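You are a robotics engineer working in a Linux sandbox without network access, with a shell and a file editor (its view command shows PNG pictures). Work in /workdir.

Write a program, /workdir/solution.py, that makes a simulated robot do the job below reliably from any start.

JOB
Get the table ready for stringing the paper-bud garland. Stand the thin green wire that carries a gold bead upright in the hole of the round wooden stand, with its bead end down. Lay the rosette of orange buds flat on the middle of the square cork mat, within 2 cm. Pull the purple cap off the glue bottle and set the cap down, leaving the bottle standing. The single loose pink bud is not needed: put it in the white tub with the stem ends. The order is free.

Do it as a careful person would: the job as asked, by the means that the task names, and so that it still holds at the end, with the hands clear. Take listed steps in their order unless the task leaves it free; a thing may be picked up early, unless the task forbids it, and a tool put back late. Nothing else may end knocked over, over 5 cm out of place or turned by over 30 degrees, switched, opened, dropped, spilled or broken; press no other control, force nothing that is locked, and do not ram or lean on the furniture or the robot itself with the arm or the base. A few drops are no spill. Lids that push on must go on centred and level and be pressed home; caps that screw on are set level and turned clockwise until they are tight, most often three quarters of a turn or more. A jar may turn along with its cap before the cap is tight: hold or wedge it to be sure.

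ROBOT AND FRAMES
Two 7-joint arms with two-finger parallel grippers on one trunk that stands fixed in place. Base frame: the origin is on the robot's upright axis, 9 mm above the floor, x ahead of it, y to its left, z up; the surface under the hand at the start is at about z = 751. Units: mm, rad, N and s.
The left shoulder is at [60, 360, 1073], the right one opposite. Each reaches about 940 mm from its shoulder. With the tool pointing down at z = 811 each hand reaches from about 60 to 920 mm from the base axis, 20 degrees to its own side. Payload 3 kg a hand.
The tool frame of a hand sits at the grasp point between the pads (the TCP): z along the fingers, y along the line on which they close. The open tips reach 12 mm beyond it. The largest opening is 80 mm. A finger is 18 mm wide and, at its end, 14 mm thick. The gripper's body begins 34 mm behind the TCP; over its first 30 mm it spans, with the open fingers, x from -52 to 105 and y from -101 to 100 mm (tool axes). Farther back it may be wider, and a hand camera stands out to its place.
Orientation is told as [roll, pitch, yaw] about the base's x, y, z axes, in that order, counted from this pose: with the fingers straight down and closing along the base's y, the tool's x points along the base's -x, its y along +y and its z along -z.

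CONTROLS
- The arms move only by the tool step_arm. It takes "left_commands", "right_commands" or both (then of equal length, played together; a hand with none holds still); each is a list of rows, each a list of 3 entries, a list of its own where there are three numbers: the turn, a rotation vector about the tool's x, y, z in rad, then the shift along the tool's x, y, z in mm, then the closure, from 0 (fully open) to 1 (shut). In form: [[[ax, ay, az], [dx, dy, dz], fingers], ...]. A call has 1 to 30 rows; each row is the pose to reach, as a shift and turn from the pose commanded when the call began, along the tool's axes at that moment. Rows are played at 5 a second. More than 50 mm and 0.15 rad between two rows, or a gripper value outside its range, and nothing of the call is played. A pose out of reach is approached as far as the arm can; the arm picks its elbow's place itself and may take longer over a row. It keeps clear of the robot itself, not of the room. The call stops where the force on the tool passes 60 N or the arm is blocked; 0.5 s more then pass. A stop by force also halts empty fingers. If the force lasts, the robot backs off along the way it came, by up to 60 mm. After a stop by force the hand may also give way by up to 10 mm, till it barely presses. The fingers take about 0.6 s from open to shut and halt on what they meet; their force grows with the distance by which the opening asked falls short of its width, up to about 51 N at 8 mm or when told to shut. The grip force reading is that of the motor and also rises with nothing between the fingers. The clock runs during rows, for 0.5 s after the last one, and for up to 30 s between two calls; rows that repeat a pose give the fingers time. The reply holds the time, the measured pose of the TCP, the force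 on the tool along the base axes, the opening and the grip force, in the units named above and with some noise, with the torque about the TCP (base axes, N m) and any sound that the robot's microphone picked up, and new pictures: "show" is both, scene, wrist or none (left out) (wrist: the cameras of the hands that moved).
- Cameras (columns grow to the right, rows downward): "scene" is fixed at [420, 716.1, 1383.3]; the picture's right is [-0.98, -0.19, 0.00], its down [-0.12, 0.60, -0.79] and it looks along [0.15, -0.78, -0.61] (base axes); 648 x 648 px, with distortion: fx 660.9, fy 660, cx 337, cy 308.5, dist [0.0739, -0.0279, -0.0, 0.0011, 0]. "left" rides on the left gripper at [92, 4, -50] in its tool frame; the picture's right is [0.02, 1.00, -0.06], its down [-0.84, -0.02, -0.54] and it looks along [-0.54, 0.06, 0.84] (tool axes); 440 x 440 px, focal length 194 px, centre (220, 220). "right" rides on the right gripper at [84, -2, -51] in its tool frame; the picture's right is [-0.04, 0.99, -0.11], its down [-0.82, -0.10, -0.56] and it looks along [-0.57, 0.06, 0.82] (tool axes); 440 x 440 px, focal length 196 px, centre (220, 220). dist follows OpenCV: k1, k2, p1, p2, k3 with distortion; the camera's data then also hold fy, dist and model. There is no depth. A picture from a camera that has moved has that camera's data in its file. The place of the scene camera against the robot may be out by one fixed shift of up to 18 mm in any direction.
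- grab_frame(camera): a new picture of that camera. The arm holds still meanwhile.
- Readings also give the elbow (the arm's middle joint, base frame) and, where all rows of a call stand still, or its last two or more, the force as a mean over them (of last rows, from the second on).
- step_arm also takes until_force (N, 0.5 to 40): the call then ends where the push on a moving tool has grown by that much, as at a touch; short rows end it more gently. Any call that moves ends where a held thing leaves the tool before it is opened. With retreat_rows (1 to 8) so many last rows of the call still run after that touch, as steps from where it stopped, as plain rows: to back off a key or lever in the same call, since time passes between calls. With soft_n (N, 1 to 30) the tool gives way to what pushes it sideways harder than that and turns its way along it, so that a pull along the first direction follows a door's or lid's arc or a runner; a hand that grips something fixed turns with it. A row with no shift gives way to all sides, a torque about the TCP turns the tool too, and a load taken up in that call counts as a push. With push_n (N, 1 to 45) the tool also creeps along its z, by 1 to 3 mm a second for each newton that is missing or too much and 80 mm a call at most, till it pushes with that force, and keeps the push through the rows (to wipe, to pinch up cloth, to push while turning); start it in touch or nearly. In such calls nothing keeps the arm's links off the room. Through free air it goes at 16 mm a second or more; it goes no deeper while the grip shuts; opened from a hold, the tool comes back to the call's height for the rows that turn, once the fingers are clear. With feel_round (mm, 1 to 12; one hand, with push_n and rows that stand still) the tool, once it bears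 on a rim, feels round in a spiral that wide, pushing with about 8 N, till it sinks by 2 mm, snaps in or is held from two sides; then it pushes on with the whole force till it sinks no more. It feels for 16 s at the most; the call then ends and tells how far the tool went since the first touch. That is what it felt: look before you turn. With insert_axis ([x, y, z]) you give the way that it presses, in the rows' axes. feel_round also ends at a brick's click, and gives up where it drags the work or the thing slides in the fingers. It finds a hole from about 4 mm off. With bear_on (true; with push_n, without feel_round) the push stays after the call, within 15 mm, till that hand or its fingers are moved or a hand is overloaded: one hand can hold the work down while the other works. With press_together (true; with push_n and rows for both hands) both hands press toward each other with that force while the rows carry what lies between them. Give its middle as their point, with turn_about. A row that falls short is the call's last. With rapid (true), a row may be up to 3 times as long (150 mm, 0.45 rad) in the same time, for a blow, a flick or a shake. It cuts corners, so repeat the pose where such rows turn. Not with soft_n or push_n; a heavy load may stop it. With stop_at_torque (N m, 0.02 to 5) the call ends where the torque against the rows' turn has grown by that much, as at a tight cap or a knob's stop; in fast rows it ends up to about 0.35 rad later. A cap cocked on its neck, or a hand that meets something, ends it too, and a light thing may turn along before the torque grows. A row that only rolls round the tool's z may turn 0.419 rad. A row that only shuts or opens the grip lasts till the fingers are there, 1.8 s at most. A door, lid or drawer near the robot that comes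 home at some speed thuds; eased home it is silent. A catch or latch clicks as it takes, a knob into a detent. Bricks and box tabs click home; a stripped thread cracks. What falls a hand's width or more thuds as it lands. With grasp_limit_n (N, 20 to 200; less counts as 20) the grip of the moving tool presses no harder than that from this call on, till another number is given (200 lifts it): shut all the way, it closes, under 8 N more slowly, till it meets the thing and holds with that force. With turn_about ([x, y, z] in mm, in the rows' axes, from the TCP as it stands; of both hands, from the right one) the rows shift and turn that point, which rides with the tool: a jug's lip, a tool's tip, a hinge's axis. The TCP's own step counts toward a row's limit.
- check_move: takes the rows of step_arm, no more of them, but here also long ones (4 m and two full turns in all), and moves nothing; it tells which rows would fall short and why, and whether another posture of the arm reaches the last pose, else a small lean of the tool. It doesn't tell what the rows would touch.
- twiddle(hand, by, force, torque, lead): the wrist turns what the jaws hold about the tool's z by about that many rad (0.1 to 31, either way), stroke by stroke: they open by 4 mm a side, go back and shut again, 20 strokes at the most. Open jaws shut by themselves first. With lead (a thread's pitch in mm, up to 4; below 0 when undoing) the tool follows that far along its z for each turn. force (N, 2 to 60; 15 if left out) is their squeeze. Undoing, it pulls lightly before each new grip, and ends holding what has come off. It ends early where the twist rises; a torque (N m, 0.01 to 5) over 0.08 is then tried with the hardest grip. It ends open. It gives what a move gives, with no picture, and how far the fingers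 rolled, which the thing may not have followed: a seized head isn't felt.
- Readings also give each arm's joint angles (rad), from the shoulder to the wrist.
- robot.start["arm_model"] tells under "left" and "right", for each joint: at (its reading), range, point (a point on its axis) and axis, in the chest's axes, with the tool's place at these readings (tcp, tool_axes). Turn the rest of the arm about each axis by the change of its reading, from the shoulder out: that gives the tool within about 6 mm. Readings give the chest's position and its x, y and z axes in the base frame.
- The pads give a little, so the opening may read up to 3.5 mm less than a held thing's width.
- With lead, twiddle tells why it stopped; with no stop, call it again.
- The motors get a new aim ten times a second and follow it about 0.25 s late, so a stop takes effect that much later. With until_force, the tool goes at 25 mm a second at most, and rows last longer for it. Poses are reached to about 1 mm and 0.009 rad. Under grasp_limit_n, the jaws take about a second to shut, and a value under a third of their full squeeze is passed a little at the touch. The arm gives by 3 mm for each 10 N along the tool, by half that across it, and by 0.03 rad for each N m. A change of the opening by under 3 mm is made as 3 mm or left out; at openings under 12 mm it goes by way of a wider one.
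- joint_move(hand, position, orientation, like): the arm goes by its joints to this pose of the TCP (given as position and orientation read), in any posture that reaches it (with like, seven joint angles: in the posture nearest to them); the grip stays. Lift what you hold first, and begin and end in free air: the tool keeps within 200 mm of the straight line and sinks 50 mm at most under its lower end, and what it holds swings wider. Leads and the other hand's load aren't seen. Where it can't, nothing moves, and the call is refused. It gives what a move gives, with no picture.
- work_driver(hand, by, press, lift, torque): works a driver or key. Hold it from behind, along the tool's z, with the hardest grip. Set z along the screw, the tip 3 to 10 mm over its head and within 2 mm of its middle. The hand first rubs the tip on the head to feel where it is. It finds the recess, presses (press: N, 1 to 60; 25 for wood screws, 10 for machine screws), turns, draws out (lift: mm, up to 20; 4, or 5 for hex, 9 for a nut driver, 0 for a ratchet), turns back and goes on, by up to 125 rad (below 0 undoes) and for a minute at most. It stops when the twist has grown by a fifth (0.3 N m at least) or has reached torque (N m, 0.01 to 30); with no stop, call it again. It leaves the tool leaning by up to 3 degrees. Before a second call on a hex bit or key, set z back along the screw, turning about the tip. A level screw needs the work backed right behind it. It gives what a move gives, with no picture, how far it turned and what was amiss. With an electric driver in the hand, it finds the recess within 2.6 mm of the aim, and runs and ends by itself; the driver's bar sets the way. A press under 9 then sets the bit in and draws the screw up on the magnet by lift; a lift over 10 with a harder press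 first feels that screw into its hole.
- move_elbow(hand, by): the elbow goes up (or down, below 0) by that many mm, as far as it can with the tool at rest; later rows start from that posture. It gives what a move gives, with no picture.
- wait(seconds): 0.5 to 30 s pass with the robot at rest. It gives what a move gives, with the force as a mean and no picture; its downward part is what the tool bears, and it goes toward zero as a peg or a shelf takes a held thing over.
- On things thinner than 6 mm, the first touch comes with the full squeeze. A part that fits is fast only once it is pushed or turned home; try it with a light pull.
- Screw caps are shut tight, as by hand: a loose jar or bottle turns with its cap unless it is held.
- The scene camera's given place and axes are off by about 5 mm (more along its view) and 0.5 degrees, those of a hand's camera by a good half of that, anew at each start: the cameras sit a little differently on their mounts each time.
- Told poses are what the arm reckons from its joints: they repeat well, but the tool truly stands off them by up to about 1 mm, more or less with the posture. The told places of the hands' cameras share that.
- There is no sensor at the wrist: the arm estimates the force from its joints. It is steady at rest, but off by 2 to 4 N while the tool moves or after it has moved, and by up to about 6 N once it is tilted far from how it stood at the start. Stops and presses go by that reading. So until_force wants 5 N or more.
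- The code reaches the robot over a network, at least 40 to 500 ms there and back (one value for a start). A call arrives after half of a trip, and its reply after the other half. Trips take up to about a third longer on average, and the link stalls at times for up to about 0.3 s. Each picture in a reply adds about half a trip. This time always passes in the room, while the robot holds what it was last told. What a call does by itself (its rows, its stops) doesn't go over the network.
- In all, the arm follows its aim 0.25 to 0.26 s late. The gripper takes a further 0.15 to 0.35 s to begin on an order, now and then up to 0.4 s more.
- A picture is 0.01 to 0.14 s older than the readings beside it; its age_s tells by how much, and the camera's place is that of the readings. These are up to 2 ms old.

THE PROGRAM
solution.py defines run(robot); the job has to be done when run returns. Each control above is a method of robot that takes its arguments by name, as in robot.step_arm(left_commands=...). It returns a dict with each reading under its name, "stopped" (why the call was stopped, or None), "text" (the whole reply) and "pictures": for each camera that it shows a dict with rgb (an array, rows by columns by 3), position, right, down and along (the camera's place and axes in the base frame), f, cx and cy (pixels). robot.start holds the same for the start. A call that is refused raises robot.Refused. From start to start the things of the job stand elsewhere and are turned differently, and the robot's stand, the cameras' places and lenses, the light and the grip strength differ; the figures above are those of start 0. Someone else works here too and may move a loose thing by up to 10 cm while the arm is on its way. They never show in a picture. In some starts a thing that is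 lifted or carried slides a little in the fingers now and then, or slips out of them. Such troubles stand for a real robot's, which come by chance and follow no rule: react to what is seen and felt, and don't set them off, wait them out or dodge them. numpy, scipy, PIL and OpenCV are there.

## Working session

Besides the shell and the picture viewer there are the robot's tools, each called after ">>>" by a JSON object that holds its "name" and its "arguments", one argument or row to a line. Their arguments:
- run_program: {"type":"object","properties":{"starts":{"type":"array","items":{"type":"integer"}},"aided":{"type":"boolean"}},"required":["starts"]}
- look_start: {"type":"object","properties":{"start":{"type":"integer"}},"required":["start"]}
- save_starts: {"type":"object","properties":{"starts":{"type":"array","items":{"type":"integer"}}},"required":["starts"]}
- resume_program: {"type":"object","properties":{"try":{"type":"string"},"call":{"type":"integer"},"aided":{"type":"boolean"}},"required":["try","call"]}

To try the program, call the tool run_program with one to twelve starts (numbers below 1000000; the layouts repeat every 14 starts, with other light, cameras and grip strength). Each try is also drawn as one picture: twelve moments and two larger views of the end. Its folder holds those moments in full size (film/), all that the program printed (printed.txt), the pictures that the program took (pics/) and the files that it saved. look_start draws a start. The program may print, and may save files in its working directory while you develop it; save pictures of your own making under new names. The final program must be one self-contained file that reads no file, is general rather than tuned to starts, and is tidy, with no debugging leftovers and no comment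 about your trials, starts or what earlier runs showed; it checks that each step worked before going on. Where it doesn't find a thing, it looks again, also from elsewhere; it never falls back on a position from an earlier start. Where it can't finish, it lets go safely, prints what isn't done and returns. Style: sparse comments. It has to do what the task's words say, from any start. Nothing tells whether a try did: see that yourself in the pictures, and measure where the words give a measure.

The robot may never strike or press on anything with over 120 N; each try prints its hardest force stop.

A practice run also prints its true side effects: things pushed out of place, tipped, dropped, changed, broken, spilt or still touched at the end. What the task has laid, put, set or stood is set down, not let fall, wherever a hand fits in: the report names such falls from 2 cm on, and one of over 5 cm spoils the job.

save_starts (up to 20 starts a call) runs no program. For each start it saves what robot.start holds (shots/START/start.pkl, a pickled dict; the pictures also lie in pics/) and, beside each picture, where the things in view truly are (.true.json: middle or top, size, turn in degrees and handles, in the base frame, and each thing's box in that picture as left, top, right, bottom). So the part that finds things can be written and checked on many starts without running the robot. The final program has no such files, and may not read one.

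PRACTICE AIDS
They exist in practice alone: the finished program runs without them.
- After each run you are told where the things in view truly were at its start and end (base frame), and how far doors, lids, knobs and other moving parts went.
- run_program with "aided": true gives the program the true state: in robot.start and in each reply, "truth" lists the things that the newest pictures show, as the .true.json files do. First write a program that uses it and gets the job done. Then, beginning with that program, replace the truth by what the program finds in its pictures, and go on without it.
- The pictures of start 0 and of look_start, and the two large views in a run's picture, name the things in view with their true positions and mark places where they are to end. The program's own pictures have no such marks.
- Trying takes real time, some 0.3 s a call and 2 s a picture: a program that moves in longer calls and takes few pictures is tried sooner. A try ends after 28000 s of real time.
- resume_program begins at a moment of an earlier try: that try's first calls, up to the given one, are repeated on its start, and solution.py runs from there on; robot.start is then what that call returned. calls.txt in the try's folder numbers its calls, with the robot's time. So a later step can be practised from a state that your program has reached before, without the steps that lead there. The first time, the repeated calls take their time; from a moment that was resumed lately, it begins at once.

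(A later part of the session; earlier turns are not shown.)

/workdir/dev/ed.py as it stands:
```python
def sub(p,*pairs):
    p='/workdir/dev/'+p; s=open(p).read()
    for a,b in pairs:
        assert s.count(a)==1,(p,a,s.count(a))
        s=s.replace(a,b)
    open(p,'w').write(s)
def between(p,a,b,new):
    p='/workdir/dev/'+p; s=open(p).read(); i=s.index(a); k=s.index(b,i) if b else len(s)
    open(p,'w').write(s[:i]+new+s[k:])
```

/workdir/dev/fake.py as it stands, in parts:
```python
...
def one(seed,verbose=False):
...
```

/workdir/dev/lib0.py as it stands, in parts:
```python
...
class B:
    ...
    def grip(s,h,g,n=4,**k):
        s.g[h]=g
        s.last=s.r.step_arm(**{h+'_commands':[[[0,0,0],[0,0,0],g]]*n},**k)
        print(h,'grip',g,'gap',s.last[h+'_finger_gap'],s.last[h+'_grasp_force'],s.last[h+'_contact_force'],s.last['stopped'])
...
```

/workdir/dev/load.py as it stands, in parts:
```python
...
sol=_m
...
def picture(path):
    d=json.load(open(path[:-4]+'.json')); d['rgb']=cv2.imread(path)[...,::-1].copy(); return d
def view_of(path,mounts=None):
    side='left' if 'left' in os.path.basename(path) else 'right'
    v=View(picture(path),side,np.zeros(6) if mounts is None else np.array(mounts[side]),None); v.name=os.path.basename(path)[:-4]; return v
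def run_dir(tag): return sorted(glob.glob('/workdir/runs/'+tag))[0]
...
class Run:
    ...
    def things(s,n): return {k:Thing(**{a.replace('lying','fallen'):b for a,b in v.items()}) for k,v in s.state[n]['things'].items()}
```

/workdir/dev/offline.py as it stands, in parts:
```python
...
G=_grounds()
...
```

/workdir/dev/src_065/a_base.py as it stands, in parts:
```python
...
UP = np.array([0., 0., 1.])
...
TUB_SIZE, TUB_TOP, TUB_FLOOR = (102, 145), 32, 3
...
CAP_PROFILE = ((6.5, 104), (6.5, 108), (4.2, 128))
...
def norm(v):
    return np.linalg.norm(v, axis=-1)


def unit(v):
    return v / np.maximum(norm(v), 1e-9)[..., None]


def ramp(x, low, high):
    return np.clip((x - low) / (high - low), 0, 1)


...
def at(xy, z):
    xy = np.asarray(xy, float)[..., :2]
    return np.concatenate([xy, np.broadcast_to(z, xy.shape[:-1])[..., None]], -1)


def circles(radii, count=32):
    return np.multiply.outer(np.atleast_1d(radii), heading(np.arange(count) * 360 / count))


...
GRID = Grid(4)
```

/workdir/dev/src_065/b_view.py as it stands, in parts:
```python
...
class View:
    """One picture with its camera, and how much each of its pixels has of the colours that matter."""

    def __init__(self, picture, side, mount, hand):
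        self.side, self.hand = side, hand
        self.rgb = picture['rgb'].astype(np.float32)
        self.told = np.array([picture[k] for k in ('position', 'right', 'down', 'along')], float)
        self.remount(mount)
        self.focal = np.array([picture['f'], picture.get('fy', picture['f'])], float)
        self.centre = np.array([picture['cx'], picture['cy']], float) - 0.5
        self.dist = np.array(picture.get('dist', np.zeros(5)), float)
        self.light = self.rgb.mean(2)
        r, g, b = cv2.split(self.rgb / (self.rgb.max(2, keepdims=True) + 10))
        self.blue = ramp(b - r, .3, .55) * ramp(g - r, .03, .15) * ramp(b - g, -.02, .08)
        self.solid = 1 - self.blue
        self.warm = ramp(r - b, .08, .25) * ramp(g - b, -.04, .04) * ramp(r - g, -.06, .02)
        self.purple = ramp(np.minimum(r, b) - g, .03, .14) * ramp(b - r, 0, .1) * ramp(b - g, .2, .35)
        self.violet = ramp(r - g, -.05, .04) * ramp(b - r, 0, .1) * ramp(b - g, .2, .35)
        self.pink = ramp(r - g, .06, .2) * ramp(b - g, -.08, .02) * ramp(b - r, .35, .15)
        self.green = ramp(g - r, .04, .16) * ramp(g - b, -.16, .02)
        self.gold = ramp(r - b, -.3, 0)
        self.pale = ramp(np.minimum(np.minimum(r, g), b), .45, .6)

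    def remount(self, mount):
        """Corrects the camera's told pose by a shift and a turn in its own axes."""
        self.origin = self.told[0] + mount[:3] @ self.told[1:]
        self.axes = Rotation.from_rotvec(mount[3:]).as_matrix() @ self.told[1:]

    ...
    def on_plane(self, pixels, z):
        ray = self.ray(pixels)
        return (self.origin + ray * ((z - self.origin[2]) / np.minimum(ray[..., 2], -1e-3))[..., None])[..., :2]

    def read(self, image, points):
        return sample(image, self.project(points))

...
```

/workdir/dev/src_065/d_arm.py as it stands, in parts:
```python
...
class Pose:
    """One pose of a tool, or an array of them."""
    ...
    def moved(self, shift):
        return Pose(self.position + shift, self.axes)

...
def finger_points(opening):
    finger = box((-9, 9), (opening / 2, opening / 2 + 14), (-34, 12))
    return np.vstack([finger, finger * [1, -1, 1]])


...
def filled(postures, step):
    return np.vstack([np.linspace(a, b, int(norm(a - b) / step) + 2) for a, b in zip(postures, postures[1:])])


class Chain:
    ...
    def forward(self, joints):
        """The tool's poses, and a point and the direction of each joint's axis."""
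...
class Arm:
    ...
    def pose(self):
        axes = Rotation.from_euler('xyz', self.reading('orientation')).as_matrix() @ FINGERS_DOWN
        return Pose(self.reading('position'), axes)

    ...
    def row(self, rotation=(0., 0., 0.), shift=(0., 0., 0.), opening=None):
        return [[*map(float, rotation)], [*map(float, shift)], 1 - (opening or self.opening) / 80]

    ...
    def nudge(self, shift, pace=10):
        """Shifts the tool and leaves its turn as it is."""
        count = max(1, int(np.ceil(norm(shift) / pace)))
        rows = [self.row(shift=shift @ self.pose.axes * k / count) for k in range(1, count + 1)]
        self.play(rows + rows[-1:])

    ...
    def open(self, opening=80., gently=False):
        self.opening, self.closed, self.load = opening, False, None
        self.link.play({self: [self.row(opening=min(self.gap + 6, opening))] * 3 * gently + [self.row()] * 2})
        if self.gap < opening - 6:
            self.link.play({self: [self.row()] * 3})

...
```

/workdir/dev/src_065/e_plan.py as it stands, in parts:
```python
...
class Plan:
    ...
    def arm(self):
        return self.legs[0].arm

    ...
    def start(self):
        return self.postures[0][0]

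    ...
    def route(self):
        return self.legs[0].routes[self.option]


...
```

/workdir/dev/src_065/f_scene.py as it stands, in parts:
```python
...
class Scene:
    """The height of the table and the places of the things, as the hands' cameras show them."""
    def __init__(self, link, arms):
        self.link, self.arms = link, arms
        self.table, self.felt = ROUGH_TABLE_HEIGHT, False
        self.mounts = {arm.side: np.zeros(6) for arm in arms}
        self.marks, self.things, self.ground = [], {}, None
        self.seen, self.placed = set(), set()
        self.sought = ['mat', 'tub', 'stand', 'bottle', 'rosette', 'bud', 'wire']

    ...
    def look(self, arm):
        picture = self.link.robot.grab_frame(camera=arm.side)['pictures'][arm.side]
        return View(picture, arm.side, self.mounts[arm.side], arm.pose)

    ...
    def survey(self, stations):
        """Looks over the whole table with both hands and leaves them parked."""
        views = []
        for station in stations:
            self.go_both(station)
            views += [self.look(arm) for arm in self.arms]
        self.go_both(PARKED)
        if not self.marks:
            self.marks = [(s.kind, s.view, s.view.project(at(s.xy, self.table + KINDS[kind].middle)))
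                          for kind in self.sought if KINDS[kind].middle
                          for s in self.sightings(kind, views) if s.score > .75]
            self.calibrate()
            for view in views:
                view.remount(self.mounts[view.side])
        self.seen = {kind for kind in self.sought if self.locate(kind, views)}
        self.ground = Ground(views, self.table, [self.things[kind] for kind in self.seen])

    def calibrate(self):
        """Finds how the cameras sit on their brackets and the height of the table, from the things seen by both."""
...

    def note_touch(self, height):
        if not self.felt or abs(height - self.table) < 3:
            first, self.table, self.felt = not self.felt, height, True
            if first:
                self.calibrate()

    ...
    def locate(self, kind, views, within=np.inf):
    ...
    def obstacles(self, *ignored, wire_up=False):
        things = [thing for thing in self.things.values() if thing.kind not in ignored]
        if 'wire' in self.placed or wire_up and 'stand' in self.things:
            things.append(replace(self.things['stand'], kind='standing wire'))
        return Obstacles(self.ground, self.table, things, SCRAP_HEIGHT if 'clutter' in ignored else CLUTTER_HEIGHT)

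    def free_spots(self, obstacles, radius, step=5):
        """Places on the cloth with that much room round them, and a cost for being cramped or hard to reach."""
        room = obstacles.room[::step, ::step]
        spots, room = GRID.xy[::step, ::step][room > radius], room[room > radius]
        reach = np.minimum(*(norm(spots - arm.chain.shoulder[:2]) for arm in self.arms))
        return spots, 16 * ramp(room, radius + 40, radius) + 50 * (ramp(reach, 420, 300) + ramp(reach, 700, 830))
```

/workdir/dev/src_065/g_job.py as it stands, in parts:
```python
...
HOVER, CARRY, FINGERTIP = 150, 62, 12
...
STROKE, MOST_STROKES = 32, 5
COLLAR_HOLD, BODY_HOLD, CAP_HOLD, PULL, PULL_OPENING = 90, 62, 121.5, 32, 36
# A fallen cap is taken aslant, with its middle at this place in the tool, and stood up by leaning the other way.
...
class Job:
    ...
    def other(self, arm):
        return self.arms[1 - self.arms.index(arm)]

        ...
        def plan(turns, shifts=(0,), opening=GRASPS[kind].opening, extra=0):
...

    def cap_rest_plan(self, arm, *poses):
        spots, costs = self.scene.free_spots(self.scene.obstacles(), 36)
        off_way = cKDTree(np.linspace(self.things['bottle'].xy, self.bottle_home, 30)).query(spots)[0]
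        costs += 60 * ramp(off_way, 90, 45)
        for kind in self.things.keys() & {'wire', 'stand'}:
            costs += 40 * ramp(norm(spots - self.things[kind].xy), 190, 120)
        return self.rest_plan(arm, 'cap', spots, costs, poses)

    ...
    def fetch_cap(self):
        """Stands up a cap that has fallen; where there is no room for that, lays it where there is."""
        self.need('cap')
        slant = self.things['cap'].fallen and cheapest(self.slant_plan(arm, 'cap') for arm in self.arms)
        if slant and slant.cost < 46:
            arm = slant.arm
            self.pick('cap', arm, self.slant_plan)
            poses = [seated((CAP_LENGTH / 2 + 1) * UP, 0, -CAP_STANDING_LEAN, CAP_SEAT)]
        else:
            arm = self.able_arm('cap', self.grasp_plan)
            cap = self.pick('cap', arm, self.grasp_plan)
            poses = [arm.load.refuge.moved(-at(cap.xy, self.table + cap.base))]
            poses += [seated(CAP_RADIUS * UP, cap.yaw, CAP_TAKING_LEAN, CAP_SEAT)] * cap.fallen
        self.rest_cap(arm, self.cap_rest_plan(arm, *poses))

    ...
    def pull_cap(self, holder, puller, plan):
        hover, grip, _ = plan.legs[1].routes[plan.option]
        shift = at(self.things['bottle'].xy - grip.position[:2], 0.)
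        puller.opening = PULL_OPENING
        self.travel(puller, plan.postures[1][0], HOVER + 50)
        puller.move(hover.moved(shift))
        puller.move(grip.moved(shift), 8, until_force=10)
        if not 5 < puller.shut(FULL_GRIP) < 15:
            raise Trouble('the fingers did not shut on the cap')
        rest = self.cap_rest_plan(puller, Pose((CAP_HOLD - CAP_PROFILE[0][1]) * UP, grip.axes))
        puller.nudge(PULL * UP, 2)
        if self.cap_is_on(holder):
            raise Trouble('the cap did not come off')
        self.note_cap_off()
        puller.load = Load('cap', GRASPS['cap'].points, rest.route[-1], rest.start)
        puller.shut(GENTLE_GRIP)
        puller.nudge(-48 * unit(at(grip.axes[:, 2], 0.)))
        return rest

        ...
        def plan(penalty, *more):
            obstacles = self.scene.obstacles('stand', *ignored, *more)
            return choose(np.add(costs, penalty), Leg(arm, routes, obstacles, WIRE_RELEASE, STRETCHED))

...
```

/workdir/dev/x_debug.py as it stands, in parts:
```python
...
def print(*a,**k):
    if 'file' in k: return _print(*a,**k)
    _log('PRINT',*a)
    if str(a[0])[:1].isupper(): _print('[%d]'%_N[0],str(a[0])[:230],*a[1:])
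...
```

```bash
cd /workdir && cat > dev/ev_tint.py <<'E'
import sys; sys.path.insert(0,'/workdir/dev')
from offline import *
out={}
for d in sorted(glob.glob('/workdir/runs/0[4-6]*')):
    s=int(d.split('start')[1])
    fs=[f for f in sorted(glob.glob(d+'/pics/*.png'),key=lambda f:int(os.path.basename(f).split('_')[0])) if '/000_' not in f][:8]
    if len(fs)<8 or s in out or not fs[0].endswith('002_left.png') or not fs[7].endswith('014_right.png'): continue
    T=G[s%14][0]['white tub']; c=np.array(T['centre']); row=[]
    for side in('left','right'):
        px=[];per=[]
        for f in fs:
            if side not in f: continue
            p=picture(f); v=View.__new__(View); v.told=np.array([p[k] for k in ('position','right','down','along')],float); v.remount(np.zeros(6)); v.focal=np.array([p['f'],p.get('fy',p['f'])]); v.centre=np.array([p['cx'],p['cy']])-.5; v.dist=np.array(p.get('dist',np.zeros(5)))
            x=v.read(p['rgb'],at(c[:2]+circles((10,20,30,38)),T['foot_top_z'][1])).reshape(-1,3)
            x=x[x.min(1)>.6*x.max(1)]; px.append(x)
        x=np.vstack(px); ok=x[x.max(1)<250]
        row.append(np.r_[np.median(ok/ok[:,1:2],0)[[0,2]],np.median(x/x[:,1:2],0)[[0,2]],len(ok)])
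    out[s]=(d,np.array(row))
pickle.dump(out,open('/workdir/dev/tints.pkl','wb'))
A=np.vstack([r for _,r in out.values()]); print(len(out)); print(np.percentile(A,[0,2,10,50,90,98,100],axis=0))
for s,(d,r) in sorted(out.items(),key=lambda kv:(kv[1][1][:,1]/kv[1][1][:,0]).mean())[:5]+sorted(out.items(),key=lambda kv:(kv[1][1][:,1]/kv[1][1][:,0]).mean())[-5:]: print(os.path.basename(d),r.ravel())
E
python dev/ev_tint.py
```

```text
77
[[  0.84   0.88   0.85   0.89  79.  ]
 [  0.89   0.92   0.89   0.92 122.24]
 [  0.91   0.95   0.91   0.96 167.2 ]
 [  0.98   1.03   0.98   1.02 373.5 ]
 [  1.07   1.1    1.06   1.09 512.  ]
 [  1.12   1.14   1.12   1.13 512.  ]
 [  1.15   1.21   1.15   1.21 512.  ]]
040_start46 [  1.09   0.92   1.06   0.92 342.     1.1    0.95   1.09   0.96 204.  ]
065_start186 [  1.01   0.91   1.01   0.91 429.     0.98   0.88   0.99   0.89 284.  ]
053_start151 [  1.13   0.97   1.13   0.96 400.     0.98   0.94   0.98   0.94 281.  ]
064_start174 [  1.09   1.04   1.09   1.04 512.     1.13   1.01   1.13   1.01 384.  ]
065_start194 [  1.     0.95   1.     0.95 391.     1.07   0.96   1.07   0.96 234.  ]
051_start127 [  0.9    1.08   0.9    1.08 510.     0.91   1.06   0.91   1.06 127.  ]
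065_start202 [  0.95   1.11   0.95   1.11 512.     0.87   1.05   0.87   1.05 384.  ]
053_start155 [  0.96   1.06   0.96   1.06 512.     0.84   1.08   0.85   1.08 354.  ]
053_start158 [  0.93   1.07   0.94   1.05 282.     0.9    1.1    0.9    1.09 353.  ]
052_start138 [  0.96   1.12   0.96   1.12 508.     0.96   1.21   0.96   1.21 128.  ]
```

```bash
cd /workdir/dev && python - <<'E'
from ed import *
sub('src/b_view.py',
('''    def __init__(self, picture, side, mount, hand):
        self.side, self.hand = side, hand
        self.rgb = picture['rgb'].astype(np.float32)
''','''    def __init__(self, picture, side, hand, mount, tint):
        self.side, self.hand = side, hand
        self.raw = picture['rgb'].astype(np.float32)
'''),
('''        self.remount(mount)
        self.focal''','''        self.focal'''),
('''        self.light = self.rgb.mean(2)
''','''        self.remount(mount)
        self.recolour(tint)

    def recolour(self, tint):
        """Takes out the camera's colour cast, except from what is overexposed."""
        self.rgb = np.minimum(self.raw / (1 + np.float32(tint - 1) * ramp(self.raw, 255, 225)), 255)
        self.light = self.rgb.mean(2)
'''))
sub('src/f_scene.py',
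('''        self.mounts = {arm.side: np.zeros(6) for arm in arms}
''','''        self.mounts = {arm.side: np.zeros(6) for arm in arms}
        self.tints = {arm.side: np.ones(3) for arm in arms}
'''),
("View(picture, arm.side, self.mounts[arm.side], arm.pose)","View(picture, arm.side, arm.pose, self.mounts[arm.side], self.tints[arm.side])"),
('''            self.calibrate()
            for view in views:
                view.remount(self.mounts[view.side])
''','''            self.calibrate()
            self.balance_colours()
            for view in views:
                view.remount(self.mounts[view.side])
                view.recolour(self.tints[view.side])
'''),
('''    def note_touch(self, height):''','''    def balance_colours(self):
        """Finds each camera's colour cast from the white tub."""
        z = self.table + TUB_TOP
        for side in self.tints:
            whites = np.reshape([view.read(view.raw, at(view.on_plane(pixel, z) + circles((10, 20, 30, 36)), z))
                                 for kind, view, pixel in self.marks if kind == 'tub' and view.side == side], (-1, 3))
            whites = whites[(whites.max(1) < 250) & (whites.min(1) > .6 * whites.max(1))]
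            if len(whites) > 20:
                self.tints[side] = np.median(whites / whites.mean(1, keepdims=True), 0)

    def note_touch(self, height):'''))
sub('load.py',("View(picture(path),side,np.zeros(6) if mounts is None else np.array(mounts[side]),None)","View(picture(path),side,None,np.zeros(6) if mounts is None else np.array(mounts[side]),np.ones(3))"))
E
grep -n "KINDS = " -B12 -A14 src/c_find.py; grep -n "View(" *.py | cut -c1-120
```

```text
299-
300-
301-@dataclass
302-class Kind:
303-    finder: callable
304-    outline: np.ndarray
305-    height: int
306-    margin: int = 2
307-    symmetry: int = 0
308-    middle: float = None
309-
310-
311:KINDS = {
312-    'mat': Kind(find_mat, slab((MAT_SIDE, MAT_SIDE), 0)[:, :2], MAT_TOP + 1, symmetry=90, middle=MAT_TOP / 2),
313-    'tub': Kind(find_tub, slab(TUB_SIZE, 0, 12)[:, :2], TUB_TOP + 2, symmetry=180),
314-    'stand': Kind(find_stand, circles(STAND_RADIUS)[0], STAND_TOP + 2, middle=STAND_TOP / 2),
315-    'bottle': Kind(find_bottle, circles(BOTTLE_RADIUS)[0], BOTTLE_TOP + 8, margin=8),
316-    'rosette': Kind(find_rosette, circles(ROSETTE_RADIUS)[0], 15, symmetry=45, middle=ROSETTE_TOP / 2),
317-    'bud': Kind(find_bud, np.array([[-3., 0], [26, 0]]), 9, margin=5, symmetry=360, middle=BUD_RADIUS),
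318-    'wire': Kind(find_wire, np.array([[WIRE_STUB, 0.], [WIRE_STUB - WIRE_LENGTH, 0]]), 13, 6, 360, BEAD_RADIUS),
319-    'cap': Kind(find_cap, circles(10)[0], CAP_LENGTH + 2),
320-    'standing wire': Kind(None, circles(8)[0], WIRE_LENGTH + 20, margin=8),
321-    'fan': Kind(None, circles(FAN_RADIUS)[0], FAN_TOP),
322-}
ev1.py:10:S=surveys(); V={s:[View(p,c,np.zeros(6)) for r in log for c,p in r['pictures'].items() if c!='scene'] for s,lo
ev2.py:13:            v=View(r['pictures'][h]); R=Rotation.from_euler('xyz',r[h+'_orientation']).as_matrix()@FINGERS_DOW
final_065.py:1135:        return View(picture, arm.side, self.mounts[arm.side], arm.pose)
load.py:15:    v=View(picture(path),side,None,np.zeros(6) if mounts is None else np.array(mounts[side]),np.ones(3)); v.n
offline.py:18:            V=[View(p,c,np.zeros(6)) for r in log for c,p in r['pictures'].items() if c!='scene']
```

```bash
cd /workdir/dev && python - <<'E'
from ed import *
sub('src/f_scene.py',
('''        if not self.marks:
''','''        if not self.marks:
            self.balance_colours(views)
'''),
('''            self.balance_colours()
''',''),
('''                view.recolour(self.tints[view.side])
''',''),
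('''    def balance_colours(self):
        """Finds each camera's colour cast from the white tub."""
        z = self.table + TUB_TOP
        for side in self.tints:
            whites = np.reshape([view.read(view.raw, at(view.on_plane(pixel, z) + circles((10, 20, 30, 36)), z))
                                 for kind, view, pixel in self.marks if kind == 'tub' and view.side == side], (-1, 3))
''','''    def balance_colours(self, views):
        """Finds each camera's colour cast from the white tub."""
        tubs = [tub for tub in self.sightings('tub', views) if tub.score > .6]
        for side in self.tints:
            whites = np.reshape([tub.view.read(tub.view.raw, at(tub.xy + circles((12, 24, 36)), self.table + TUB_TOP))
                                 for tub in tubs if tub.view.side == side], (-1, 3))
'''),
('''whites.mean(1, keepdims=True), 0)
''','''whites.mean(1, keepdims=True), 0)
        for view in views:
            view.recolour(self.tints[view.side])
'''))
E
cat > ev_wb.py <<'E'
"""first and last survey of each run, raw against balanced; optional extra cast"""
import sys; sys.path.insert(0,'/workdir/dev')
from offline import *
cv2.setNumThreads(1)
TI=pickle.load(open('/workdir/dev/tints.pkl','rb'))
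part=int(sys.argv[1]); res={}
def scene():
    class A: pass
    arms=[A(),A()]; arms[0].side,arms[1].side='left','right'
    return Scene(None,arms)
sol.Ground=lambda *a:None
def survey(sc,fs):
    it=iter(fs); sc.go_both=lambda s:None
    def look(arm): return View(picture(next(it)),arm.side,None,sc.mounts[arm.side],sc.tints[arm.side])
    sc.look=look; sums={}; orig=Scene.sightings
    def sightings(kind,views,within=np.inf):
        g=orig(sc,kind,views,within); sums[kind]=sum(s.score for s in g); return g
    sc.sightings=sightings
    sc.survey([0]*(len(fs)//2)); return {k:(round(float(sums[k]),2),sc.things[k].xy if k in sc.seen else np.zeros(2),k in sc.seen and sc.things[k].fallen) for k in sc.sought}
for s,(d,t) in sorted(TI.items())[part::2]:
    fs=[f for f in sorted(glob.glob(d+'/pics/*.png'),key=lambda f:int(os.path.basename(f).split('_')[0])) if '/000_' not in f]
    for mode in('raw','wb'):
        sc=scene()
        if mode=='raw': sc.balance_colours=lambda v:None
        a=survey(sc,fs[:8]); sc.sought.append('cap'); b=survey(sc,fs[-4:]) if 'right' in fs[-1] and 'left' in fs[-4] else {}
        res[s,mode]=(a,b,sc.table,sc.tints)
    pickle.dump(res,open('/workdir/dev/wb%d.pkl'%part,'wb'))
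E
cd /workdir; export OMP_NUM_THREADS=1 OPENBLAS_NUM_THREADS=1; (python dev/ev_wb.py 0 & python dev/ev_wb.py 1; wait) 2>&1 | tail
```

```text
Still running in the background as job /tmp/bash_jobs.1000/30a119bcd717 (pid 15971).
```

```bash
cd /workdir && cat /tmp/bash_jobs.1000/30a119bcd717/stdout | tail -5; python - <<'E'
import pickle,numpy as np
np.set_printoptions(precision=2,suppress=True)
R={**pickle.load(open('dev/wb0.pkl','rb')),**pickle.load(open('dev/wb1.pkl','rb'))}
S=sorted({s for s,_ in R}); print(len(S))
for i,name in enumerate(('first','last')):
    for k in ['mat','tub','stand','bottle','rosette','bud','wire','cap'][:7+i]:
        ss=[s for s in S if k in R[s,'raw'][i]]
        a,b=(np.array([R[s,m][i][k][0] for s in ss]) for m in('raw','wb'))
        d=np.array([np.linalg.norm(R[s,'raw'][i][k][1]-R[s,'wb'][i][k][1]) for s in ss])
        print(name,k,'raw',np.percentile(a,[0,5,50,100]),'wb',np.percentile(b,[0,5,50,100]),'shift',np.percentile(d,[50,95]),[(ss[j],round(d[j],1)) for j in np.flatnonzero(d>2)],'worse',[(ss[j],a[j],b[j]) for j in np.flatnonzero((b<.75*a))],[s for s in ss if R[s,'wb'][i][k][2]])
d=np.array([R[s,'raw'][2]-R[s,'wb'][2] for s in S]); print('table',np.percentile(d,[0,50,100]))
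print([s for s in S if any((t==1).all() for t in R[s,'wb'][3].values())])
E
```

```text
45
first mat raw [4.82 5.39 6.93 7.8 ] wb [4.84 5.52 6.91 7.79] shift [0.09 0.34] [] worse [] []
first tub raw [2.14 3.5  5.21 6.52] wb [1.77 3.34 5.25 6.54] shift [0.21 0.46] [] worse [] []
first stand raw [1.85 2.09 4.61 7.  ] wb [1.93 2.17 4.6  7.  ] shift [0.13 0.46] [] worse [] []
first bottle raw [1.66 2.35 3.69 6.19] wb [2.23 2.39 3.73 6.28] shift [0.13 0.5 ] [(156, np.float64(2.0))] worse [] []
first rosette raw [2.77 3.   4.   7.93] wb [2.72 3.   4.   8.  ] shift [0.1 0.3] [] worse [] []
first bud raw [2.  2.2 4.  7. ] wb [2.   2.2  4.   6.99] shift [0.14 0.29] [] worse [] []
first wire raw [3.4  3.79 4.   5.67] wb [2.35 3.43 4.   6.  ] shift [0.1  0.29] [] worse [(46, np.float64(4.97), np.float64(2.35))] []
last mat raw [3.14 3.22 3.61 3.98] wb [3.11 3.19 3.59 4.  ] shift [0.11 0.33] [] worse [] []
last tub raw [1.77 1.8  3.2  3.8 ] wb [1.75 1.79 3.18 3.7 ] shift [0.23 0.77] [] worse [] []
last stand raw [1.38 1.87 3.18 4.  ] wb [1.44 1.89 3.24 4.  ] shift [0.15 0.41] [] worse [] []
last bottle raw [0.61 0.89 1.6  3.39] wb [0.75 0.86 1.59 3.38] shift [0.17 0.62] [(156, np.float64(764.0))] worse [(118, np.float64(1.21), np.float64(0.75))] []
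last rosette raw [1.   1.06 3.   4.  ] wb [1. 1. 3. 4.] shift [0.14 0.38] [] worse [(126, np.float64(2.0), np.float64(1.0)), (156, np.float64(3.66), np.float64(2.0)), (158, np.float64(2.0), np.float64(1.0))] []
last bud raw [0.   0.   2.69 4.  ] wb [0.   1.   2.76 4.  ] shift [  0.22 721.93] [(14, np.float64(730.2)), (32, np.float64(728.5)), (126, np.float64(731.3)), (174, np.float64(662.8))] worse [(156, np.float64(2.35), np.float64(1.45))] []
last wire raw [0. 0. 0. 2.] wb [0. 0. 0. 2.] shift [0.   0.06] [(154, np.float64(823.2))] worse [(46, np.float64(2.0), np.float64(1.0))] []
last cap raw [0.   0.   1.93 3.78] wb [0.   0.   1.92 3.82] shift [0.15 0.48] [(126, np.float64(549.4))] worse [] []
table [-1.23  0.    2.17]
[10, 16, 38, 103, 108, 110, 120, 137, 144, 150, 180, 197]
```

```bash
cd /workdir/dev && python - <<'E'
from ed import *
between('src/f_scene.py','    def balance_colours(self, views):','    def note_touch(self, height):','''    def balance_colours(self, views):
        """Finds each camera's colour cast from the white tub."""
        if not self.locate('tub', views):
            return
        inside = at(self.things['tub'].xy + circles((10, 20, 30, 36)), self.table + TUB_TOP).reshape(-1, 3)
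        for side in self.tints:
            whites = np.vstack([view.read(view.raw, inside) for view in views if view.side == side])
            whites = whites[(whites.max(1) < 250) & (whites.min(1) > .6 * whites.max(1))]
            if len(whites) > 40:
                self.tints[side] = np.median(whites / whites.mean(1, keepdims=True), 0)
        for view in views:
            view.recolour(self.tints[view.side])

''')
E
sed -n '/def survey/,/def note_touch/p' src/f_scene.py | tail -22; sed -n '/^def wires_on_cloth/,/^def find_held_wire/p' src/c_find.py; python - <<'E'
import pickle,numpy as np
R={**pickle.load(open('wb0.pkl','rb')),**pickle.load(open('wb1.pkl','rb'))}
for s in(46,154):
    for m in('raw','wb'): print(s,m,R[s,m][0]['wire'],R[s,m][1]['wire'],R[s,m][1]['stand'],R[s,m][2],R[s,m][3])
E
free -g | head -2
```

```text
                      for kind, view, pixel in self.marks]
            return np.r_[np.ravel(errors) / .4, guess[:12], (table - self.table) / (.2 if self.felt else 30)]

        best = least_squares(misfit, np.r_[np.zeros(12), self.table, np.ravel(places)], loss='soft_l1', f_scale=1.5).x
        self.mounts = dict(zip(self.mounts, best[:12].reshape(2, 6) * MOUNT_SPREAD))
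        if not self.felt:
            self.table = best[12]

    def balance_colours(self, views):
        """Finds each camera's colour cast from the white tub."""
        if not self.locate('tub', views):
            return
        inside = at(self.things['tub'].xy + circles((10, 20, 30, 36)), self.table + TUB_TOP).reshape(-1, 3)
        for side in self.tints:
            whites = np.vstack([view.read(view.raw, inside) for view in views if view.side == side])
            whites = whites[(whites.max(1) < 250) & (whites.min(1) > .6 * whites.max(1))]
            if len(whites) > 40:
                self.tints[side] = np.median(whites / whites.mean(1, keepdims=True), 0)
        for view in views:
            view.recolour(self.tints[view.side])

    def note_touch(self, height):
def wires_on_cloth(view, table, known):
    z = table + BEAD_RADIUS
    for middle, _ in view.spots(view.gold, z, 20, 200):
        xy = view.on_plane(middle, z)
        dips = thin_lines(view, view.rgb[..., 2], at(xy, z), WIRE_STUB + 4, WIRE_LENGTH - WIRE_STUB - 6)
        yaw = FINE_YAWS[dips.argmax()]
        line = xy - np.outer(np.arange(30, 62, 2), heading(yaw))
        side = heading(yaw + 90) * (1.5 + 1.7 * view.pixel_size(at(xy, z)))
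        around = view.read(view.blue, at(xy + circles((11, 15)), z)).mean()
        along = view.read(view.blue, at([line + side, line - side], z)).mean()
        shine = view.read(view.warm, at(xy + circles((1, 3)), z)).mean()
        score = ramp(dips.max(), .008, .035) * ramp(around, .5, .85) * ramp(along, .4, .8) * ramp(shine, 0, .2)
        yield Thing('wire', xy, yaw, 0, score * apart(xy, known, 'rosette', 'bud'))


def fallen_wires(view, table, known):
    """Wires on any ground near the last known place: a warm patch of strong contrast, with a line through it."""
    last, end = known['wire'], WIRE_LENGTH - WIRE_STUB
    places = (last.xy + square(150, 201)).reshape(201, 201, 2)
    light, warm = (view.read(image, at(places, table + BEAD_RADIUS)) for image in (view.light, view.warm))
    usual = cv2.medianBlur(light.astype(np.uint8), 17)
    odd = cv2.GaussianBlur(abs(light - usual) / (usual + 30.), (0, 0), 2.2) * cv2.GaussianBlur(warm, (0, 0), 1.5)
    odd *= (odd >= cv2.dilate(odd, disc(3))) & (norm(places - last.xy) < (30 if last.score else 150))
    odd *= apart(places, known, 'rosette', 'bud')
    not_green = view.rgb[..., ::2].max(2)
    for k in np.argsort(-odd, None)[:min(12, np.count_nonzero(odd > .08))]:
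        pixel = view.project(at(places.reshape(-1, 2)[k], table + BEAD_RADIUS))
        base, _ = bed(view, view.on_plane(pixel, table + MAT_TOP + BEAD_RADIUS), known)
        z = table + base + BEAD_RADIUS
        xy = view.on_plane(pixel, z)
        stub, shaft, beyond = (thin_lines(view, not_green, at(xy, z), *stretch)
                               for stretch in ((2 - WIRE_STUB, -8), (10, end - 2), (end + 6, end + 26)))
        dips = shaft + .25 * stub - .4 * beyond.clip(0)
        score = .74 * np.tanh(36 * dips.max() * np.sqrt(odd.flat[k]))
        yield Thing('wire', xy, FINE_YAWS[dips.argmax()], base, score, fallen=True)


def find_wire(view, table, known):
    """The place is that of the bead, the yaw points from the far end toward it."""
    found = list(wires_on_cloth(view, table, known))
    if 'wire' in known and view.origin[2] < table + 235 and not any(wire.score > .45 for wire in found):
        return sorted(fallen_wires(view, table, known), key=lambda wire: wire.score)[-1:]
    return found


def find_hole(view, table, stand):
    """The place of the dark spot with wood all round it in the middle of the stand; None if the wire hides it."""
    places = stand.xy + square(7, 57)
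    rings = at(places[:, None, None] + circles((.5, 1.2, 2.5, 4.5), 12), table + STAND_TOP)
    red, green = view.read(view.rgb[..., 0], rings), view.read(view.green, rings)
    dark = 1 - red[:, :2].mean((1, 2)) / (np.percentile(red[:, 3] + 255 * green[:, 3], 20, axis=1) + 1)
    dark *= green[:, :2].mean((1, 2)) < .15
    if dark.max() < .35 or green[dark.argmax(), 2].max() > .4:
        return None
    return np.average(places, 0, (dark - .7 * dark.max()).clip(0) * (norm(places - places[dark.argmax()]) < 3))


def find_held_wire(view, bead, way):
46 raw (4.97, array([527.85135176,  55.50388603]), False) (2.0, array([527.15877229,  54.62913326]), False) (2.7, array([896.37000252,  18.1916144 ]), False) 764.6034369789206 {'left': array([1., 1., 1.]), 'right': array([1., 1., 1.])}
46 wb (2.35, array([527.93813171,  55.53430687]), False) (1.0, array([527.19503286,  55.15354193]), False) (2.67, array([896.03429309,  18.2309649 ]), False) 765.3955132959879 {'left': array([1.0803611, 1.0064609, 0.9154053], dtype=float32), 'right': array([1.076962 , 0.9841039, 0.9385118], dtype=float32)}
154 raw (4.0, array([516.92606498,  79.51257356]), False) (0.78, array([822.76543464, -27.94187172]), False) (2.28, array([910.91258512, -92.4907825 ]), False) 751.4509573248948 {'left': array([1., 1., 1.]), 'right': array([1., 1., 1.])}
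154 wb (4.0, array([516.85893223,  79.39181587]), False) (0.64, array([0., 0.]), False) (2.29, array([910.88890361, -92.44990573]), False) 751.2700333097466 {'left': array([1.0047239, 1.0054868, 0.9897754], dtype=float32), 'right': array([1.0397971 , 0.98194027, 0.9783244 ], dtype=float32)}
               total        used        free      shared  buff/cache   available
Mem:               3           0           3           0           0           3
```

```bash
cd /workdir && n=$(grep wait runs/065_start186/calls.txt | sed -n 8p | cut -d' ' -f1); sed -n "$((n-17)),$((n+1))p" runs/065_start186/calls.txt | tr '\n' ';'; cat > solution.py <<'E'
def show(r):
    T=r.get('truth') or []; T=T['things'] if isinstance(T,dict) else T
    print(r.get('t'),r.get('right_position'),r.get('right_orientation'),r.get('right_finger_gap'),r.get('right_grasp_force'),[(t['centre'],t['tilt']) for t in T if t['name']=='glue cap' and 'size' in t],r.get('stopped'))
def run(robot):
    show(robot.start)
    show(robot.grab_frame(camera='right'))
    show(robot.wait(seconds=.5))
    show(robot.grab_frame(camera='scene'))
E
```

```text
417 708.6 s step_arm;418 710.5 s step_arm;419 714.9 s step_arm;420 715.1 s grab_frame;421 716.9 s step_arm;422 718.9 s step_arm;423 720.5 s step_arm;424 723.1 s step_arm;425 725.0 s step_arm;426 726.8 s step_arm;427 728.1 s joint_move;428 730.0 s joint_move;429 732.0 s joint_move;430 734.1 s joint_move;431 735.4 s joint_move;432 737.1 s joint_move;433 738.0 s joint_move;434 739.8 s wait;435 742.2 s step_arm;
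```

>>> {"name": "resume_program", "arguments": {
  "try": "065_start186",
  "call": 432,
  "aided": true
}}

```text
start 186: the program ran to its end; ended at 739 s after 3 calls; force stops 0; side effects: glue/cap tipped; picture: runs/066_start186/film.png
truly, at the start (base frame, mm): garland wire middle [486.0, 53.0, 770.0], turned -86.0 degrees; wire stand middle [915.0, 20.0, 780.0], turned -117.0 degrees; bud rosette middle [449.0, -54.0, 770.0], turned 6.0 degrees; cork mat top [690.0, -24.0, 772.0], turned -98.0 degrees; glue bottle middle [643.0, -230.0, 828.0], turned 83.0 degrees; dyed paper bud middle [601.0, 242.0, 769.0], turned -126.0 degrees; white tub middle [713.0, 152.0, 782.0], turned -90.0 degrees; glue cap middle [643.0, -230.0, 882.0], turned 83.0 degrees; awl middle [661.0, -370.0, 774.0], turned -88.0 degrees; cork mat middle [690.0, -24.0, 769.0], turned -95.0 degrees; bud rosette middle [860.0, -199.0, 774.0], turned -88.0 degrees; bud rosette middle [864.0, -265.0, 774.0], turned -71.0 degrees; steel tray middle [891.0, -230.0, 773.0], turned -88.0 degrees; bud rosette middle [920.0, -197.0, 774.0], turned -54.0 degrees; desk fan vanes middle [1010.0, -313.0, 957.0], turned to 0.0 degrees (shut 0.0, open 180.0); medium-stemmed paper bud middle [762.0, 303.0, 774.0], turned 62.0 degrees
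truly, at the end (base frame, mm): garland wire middle [486.0, 53.0, 770.0], turned -86.0 degrees; wire stand middle [915.0, 20.0, 780.0], turned -117.0 degrees; bud rosette middle [692.0, -20.0, 776.0], turned 10.0 degrees; cork mat top [690.0, -23.0, 772.0], turned -98.0 degrees; glue bottle middle [644.0, -230.0, 828.0], turned 83.0 degrees; dyed paper bud middle [702.0, 146.0, 770.0], turned -151.0 degrees; white tub middle [712.0, 152.0, 782.0], turned -90.0 degrees; glue cap middle [534.0, -301.0, 772.0], turned 72.0 degrees; awl middle [661.0, -370.0, 774.0], turned -88.0 degrees; cork mat middle [690.0, -23.0, 769.0], turned -95.0 degrees; bud rosette middle [864.0, -265.0, 774.0], turned -71.0 degrees; bud rosette middle [860.0, -199.0, 774.0], turned -88.0 degrees; steel tray middle [891.0, -230.0, 773.0], turned -88.0 degrees; steel dish middle [663.0, 506.0, 780.0], turned -88.0 degrees; white card disc middle [740.0, 59.0, 767.0], turned -71.0 degrees; bud rosette middle [920.0, -197.0, 774.0], turned -54.0 degrees
truly, parts that move: desk fan vanes turns from 0 (shut) to 180 (open) degrees: 0 at the start, 0 to 0 on the way, 0 at the end; desk fan speed dial turns from 0 (shut) to 120 (open) degrees: 0 at the start, 0 to 0 on the way, 0 at the end
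737.1 [540.2, -260.0, 949.2] [0.002, -0.437, 1.133] 10.5 0.0 [([540.0, -261.0, 930.0], 1)] None
None None None None None [([540.0, -261.0, 813.0], 1)] None
738.8 [540.3, -260.0, 949.1] [0.002, -0.437, 1.133] 0.0 25.2 [([534.0, -301.0, 772.0], 92)] None
None None None None None [([534.0, -301.0, 772.0], 92)] None
```

>>> {"name": "resume_program", "arguments": {
  "try": "065_start186",
  "call": 433,
  "aided": true
}}

```text
start 186: the program ran to its end; ended at 741 s after 3 calls; force stops 0; side effects: glue/cap is still touched; picture: runs/067_start186/film.png
truly, at the start (base frame, mm): garland wire middle [486.0, 53.0, 770.0], turned -86.0 degrees; wire stand middle [915.0, 20.0, 780.0], turned -117.0 degrees; bud rosette middle [449.0, -54.0, 770.0], turned 6.0 degrees; cork mat top [690.0, -24.0, 772.0], turned -98.0 degrees; glue bottle middle [643.0, -230.0, 828.0], turned 83.0 degrees; dyed paper bud middle [601.0, 242.0, 769.0], turned -126.0 degrees; white tub middle [713.0, 152.0, 782.0], turned -90.0 degrees; glue cap middle [643.0, -230.0, 882.0], turned 83.0 degrees; awl middle [661.0, -370.0, 774.0], turned -88.0 degrees; cork mat middle [690.0, -24.0, 769.0], turned -95.0 degrees; bud rosette middle [860.0, -199.0, 774.0], turned -88.0 degrees; bud rosette middle [864.0, -265.0, 774.0], turned -71.0 degrees; steel tray middle [891.0, -230.0, 773.0], turned -88.0 degrees; bud rosette middle [920.0, -197.0, 774.0], turned -54.0 degrees; desk fan vanes middle [1010.0, -313.0, 957.0], turned to 0.0 degrees (shut 0.0, open 180.0); medium-stemmed paper bud middle [762.0, 303.0, 774.0], turned 62.0 degrees
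truly, at the end (base frame, mm): garland wire middle [486.0, 53.0, 770.0], turned -86.0 degrees; wire stand middle [915.0, 20.0, 780.0], turned -117.0 degrees; bud rosette middle [692.0, -20.0, 776.0], turned 10.0 degrees; cork mat top [690.0, -23.0, 772.0], turned -98.0 degrees; glue bottle middle [644.0, -230.0, 828.0], turned 83.0 degrees; dyed paper bud middle [702.0, 146.0, 770.0], turned -151.0 degrees; white tub middle [712.0, 152.0, 782.0], turned -90.0 degrees; glue cap middle [540.0, -260.0, 819.0], turned 55.0 degrees; awl middle [661.0, -370.0, 774.0], turned -88.0 degrees; cork mat middle [690.0, -23.0, 769.0], turned -95.0 degrees; bud rosette middle [864.0, -265.0, 774.0], turned -71.0 degrees; bud rosette middle [860.0, -199.0, 774.0], turned -88.0 degrees; steel tray middle [891.0, -230.0, 773.0], turned -88.0 degrees; white card disc middle [740.0, 59.0, 767.0], turned -71.0 degrees; bud rosette middle [920.0, -197.0, 774.0], turned -54.0 degrees; steel dish middle [663.0, 506.0, 780.0], turned -88.0 degrees
truly, parts that move: desk fan vanes turns from 0 (shut) to 180 (open) degrees: 0 at the start, 0 to 0 on the way, 0 at the end
738.7 [540.3, -259.4, 825.9] [0.0, -0.435, 1.135] 10.5 19.5 [([540.0, -260.0, 819.0], 1)] None
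None None None None None [([540.0, -260.0, 819.0], 1)] None
740.4 [540.2, -259.5, 826.2] [0.002, -0.435, 1.135] 10.5 19.7 [([540.0, -260.0, 819.0], 1)] None
None None None None None [([540.0, -260.0, 819.0], 1)] None
```

```bash
cd /workdir && cp dev/final_065.py solution.py
cut -c1-200 dev/fake.py | tail -42
```

```text
        else:
            t=S.W[L.kind]; xy=P.position[:2] if L.kind=='bottle' else t.xy+(P.position-L.refuge.position)[:2]; t=replace(t,yaw=t.yaw+bearing(P.axes[:,1])-bearing(L.refuge.axes[:,1]))
            S.W[L.kind]=replace(t,xy=xy,base=6*(norm(xy-S.W['mat'].xy)<30)+3*(norm(xy-S.W['tub'].xy)<30))
    _open(arm,*a,**k)
_move=Arm.move
def move(arm,goal,pace=40,**o):
    if pace==3 and arm.load and arm.load.kind=='wire':
        d=(goal.position-arm.pose.position)[:2]; S.W['stand']=replace(S.W['stand'],xy=S.W['stand'].xy+d-11*unit(d))
    _move(arm,goal,pace,**o)
def survey(sc,stations):
    for s in (*stations,PARKED): sc.go_both(s)
    sc.seen={k for k in sc.sought if k in S.W}; sc.things.update({k:replace(S.W[k]) for k in sc.seen}); sc.ground=S.ground
def check(sc,k,arm): sc.things[k]=replace(S.W[k]); return sc.things[k]
def touch_down(j,arm,pose,a,b): arm.move(pose.raised(a)); arm.move(pose); return 0.
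Link.play=play; Arm.shut=shut; Arm.open=opn; Arm.move=move; Scene.survey=survey; Scene.check=check; Job.touch_down=touch_down
Scene.look=lambda *a:None; Job.collar_in_picture=lambda *a:np.zeros(2); Job.holds=lambda *a:True; Arm.feel=lambda *a,**k:True; sol.shows_wire_standing=lambda *a:True
Job.cap_is_on=lambda j,arm: sys._getframe(1).f_code.co_name!='pull_cap'
Job.thread=lambda j,arm,beside,pose:(arm.move(beside),arm.move(pose.raised(-10)))
def one(seed,verbose=False):
    lay,S.table,g,S.W=layout(seed); S.block={}; S.calls=S.hops=0; S.ground=Ground.__new__(Ground); S.ground.__dict__.update(g); W0=dict(S.W)
    class Rb: start=pickle.load(open('/workdir/shots/%d/start.pkl'%lay,'rb')); wait=lambda seconds:j.link.readings|{'stopped':None}
    j=Job(Rb); j.scene.table=S.table; j.scene.felt=True; out=[]; t=time.time()
    def pr(s):
        e=sys.exc_info()[2]; out.append(s.replace('Could not ','')+(' @'+'/'.join(f.name for f in traceback.extract_tb(e)[1:] if f.name[0]!='<') if e else ''))
    sol.print=pr
    try: j.do()
    except Exception: out.append('CRASH '+traceback.format_exc()[-400:])
    mv={k:int(norm(S.W[k].xy-W0[k].xy)) for k in('stand','bottle') if norm(S.W[k].xy-W0[k].xy)>1}
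    print(seed,'OK' if out[-1].startswith('The table') else 'FAIL','%ds %d calls %d hops'%(time.time()-t,S.calls,S.hops),mv,*['\n     %dx %s'%(n,s) for s,n in Counter(out).items() if s[:8] not in('The
    return j,W0
def draw(seed,W=None):
    lay,table,g,W0=layout(seed); h=cv2.applyColorMap((g['heights']*9).clip(0,255).astype(np.uint8),cv2.COLORMAP_JET)[...,::-1].copy()
    for t in W0.values(): cv2.polylines(h,[footprint(t,1)],True,(255,0,255) if t.kind=='bottle' else (255,255,255))
    for t in (W or {}).values():
        if t.kind not in W0 or norm(t.xy-W0[t.kind].xy)>2: cv2.polylines(h,[footprint(t,1)],True,(0,255,0))
    im=cv2.resize(np.ascontiguousarray(h[70:330,50:250].transpose(1,0,2)[::-1,::-1]),None,fx=1.5,fy=1.5,interpolation=0); cv2.putText(im,str(seed),(5,290),0,.7,(255,255,0),2); return im
if __name__=='__main__':
    if sys.argv[1]=='draw': sheet([draw(int(s)) for s in sys.argv[2:]],3)
    elif sys.argv[1]=='these':
        for s in sys.argv[2:]: one(int(s))
    else:
        for seed in range(int(sys.argv[1]),int(sys.argv[2])): one(seed)
```

```bash
cd /workdir && cat > dev/capway.py <<'E'
import sys; sys.path.insert(0,'/workdir/dev')
from fake import *
import fake
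class Stop(BaseException): pass
_rest=Job.rest_cap; _wr=sol.way_round; tot=[]
def rest(j,arm,plan):
    stops=_wr(arm,plan.start,j.scene.obstacles(),np.vstack([finger_points(arm.gap),arm.load.points]),j.other(arm),CARRY)
    P=arm.chain.forward(filled([arm.joints,*stops],.01))[0].position; h=P[:,2]-j.table-17.5; L=norm(np.diff(P,axis=0))
    xy=plan.route[-1].position[:2]; tot.append((L[h[1:]>80].sum(),L.sum(),GRID.read(j.scene.ground.inset,xy)))
    print(seed,'top %3.0f high %3.0f all %3.0f inset %3.0f (pull %3.0f) hops %d'%(h.max(),*tot[-1],GRID.read(j.scene.ground.inset,P[0]),len(stops)),j.things['bottle'].xy.round(),xy.round(),round(plan.cost)); raise Stop
Job.rest_cap=rest
for seed in range(14):
    try: one(seed)
    except Stop: pass
print(np.mean(tot,0))
E
python dev/capway.py
```

```text
0 top 137 high 144 all 183 inset 128 (pull 212) hops 2 [ 560. -140.] [ 480. -220.] 14
1 top 136 high 137 all 177 inset 228 (pull 228) hops 2 [ 640. -140.] [ 540. -160.] 18
2 top 137 high 145 all 183 inset 192 (pull 260) hops 2 [ 600. -180.] [ 520. -260.] 16
3 top 136 high 138 all 177 inset 193 (pull 194) hops 2 [ 672. -166.] [ 580. -220.] 14
4 top 167 high 215 all 254 inset 155 (pull 196) hops 3 [ 643. -230.] [ 540. -260.] 18
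5 top 136 high 103 all 185 inset 132 (pull 185) hops 1 [493. -19.] [ 460. -220.] 25
6 top 136 high 123 all 161 inset 172 (pull 220) hops 2 [ 520. -160.] [ 480. -260.] 16
7 top 137 high 141 all 179 inset 284 (pull 228) hops 2 [ 470. -207.] [ 560. -260.] 15
8 top 167 high 308 all 348 inset 204 (pull 184) hops 4 [ 562. -259.] [ 440. -160.] 20
9 top 136 high 141 all 247 inset 192 (pull 198) hops 2 [520. -74.] [540. 200.] 27
10 top 137 high 134 all 174 inset 165 (pull 244) hops 2 [ 612. -124.] [ 540. -200.] 14
11 top 136 high 142 all 183 inset 208 (pull 276) hops 2 [ 600. -110.] [ 640. -220.] 15
12 top 136 high 146 all 185 inset 183 (pull 188) hops 2 [ 660. -120.] [ 560. -160.] 14
13 top 166 high 366 all 405 inset 292 (pull 336) hops 4 [ 660. -100.] [700. 100.] 32
[170.19 217.18 194.84]
```

```bash
cd /workdir/dev && python - <<'E'
from ed import *
sub('src/g_job.py',
("        puller.nudge(-48 * unit(at(grip.axes[:, 2], 0.)))\n","        puller.nudge(retreat)\n"),
('''        rest = self.cap_rest_plan(puller, Pose((CAP_HOLD - CAP_PROFILE[0][1]) * UP, grip.axes))
''','''        retreat = -PULL_RETREAT * unit(at(grip.axes[:, 2], 0.))
        standing = Pose((CAP_HOLD - CAP_PROFILE[0][1]) * UP, grip.axes)
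        rest = self.cap_rest_plan(puller, puller.pose.moved(retreat), standing)
'''),
("PULL, PULL_OPENING = 90, 62, 121.5, 32, 36","PULL, PULL_OPENING, PULL_RETREAT = 90, 62, 121.5, 32, 36, 70"),
('''    def cap_rest_plan(self, arm, *poses):
        spots, costs = self.scene.free_spots(self.scene.obstacles(), 36)
        off_way = cKDTree(np.linspace(self.things['bottle'].xy, self.bottle_home, 30)).query(spots)[0]
        costs += 60 * ramp(off_way, 90, 45)
''','''    def cap_rest_plan(self, arm, start, *poses):
        """A place close by, but off the table's edge, the bottle's way home and the work on the wire."""
        spots, costs = self.scene.free_spots(self.scene.obstacles(), 36)
        off_way = cKDTree(np.linspace(self.things['bottle'].xy, self.bottle_home, 30)).query(spots)[0]
        costs += norm(spots - start.position[:2]) / 6 + 60 * ramp(off_way, 90, 45)
        costs += 12 * ramp(GRID.read(self.scene.ground.inset, spots), 200, 80)
'''),
("self.cap_rest_plan(arm, *poses)","self.cap_rest_plan(arm, arm.pose, *poses)"))
E
cd /workdir; python dev/capway.py
```

```text
0 top 136 high  57 all  99 inset 210 (pull 216) hops 1 [ 560. -140.] [ 560. -240.] 22
1 top 136 high  60 all 107 inset 212 (pull 208) hops 1 [ 640. -140.] [ 560. -200.] 28
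2 top 136 high  58 all 102 inset 204 (pull 240) hops 1 [ 600. -180.] [ 580. -280.] 24
3 top 136 high  71 all 125 inset 193 (pull 171) hops 1 [ 672. -166.] [ 580. -220.] 29
4 top 136 high  74 all 120 inset 188 (pull 172) hops 1 [ 643. -230.] [ 720. -280.] 35
5 top 136 high  70 all 125 inset 105 (pull 187) hops 1 [493. -19.] [ 420. -100.] 51
6 top 136 high  59 all 103 inset 192 (pull 222) hops 1 [ 520. -160.] [ 500. -260.] 27
7 top 136 high  65 all 107 inset 246 (pull 228) hops 1 [ 470. -207.] [ 520. -300.] 25
8 top 136 high  59 all 100 inset 154 (pull 164) hops 1 [ 562. -259.] [ 600. -340.] 39
9 top 136 high 121 all 211 inset 214 (pull 200) hops 1 [520. -74.] [560. 180.] 60
10 top 136 high  60 all 105 inset 201 (pull 228) hops 1 [ 612. -124.] [ 580. -220.] 23
11 top 136 high  57 all 100 inset 248 (pull 256) hops 1 [ 600. -110.] [ 540. -180.] 25
12 top 136 high  67 all 117 inset 184 (pull 169) hops 1 [ 660. -120.] [ 580. -180.] 28
13 top 136 high  69 all 116 inset 286 (pull 340) hops 2 [ 660. -100.] [ 700. -200.] 58
[ 67.62 117.   202.61]
```

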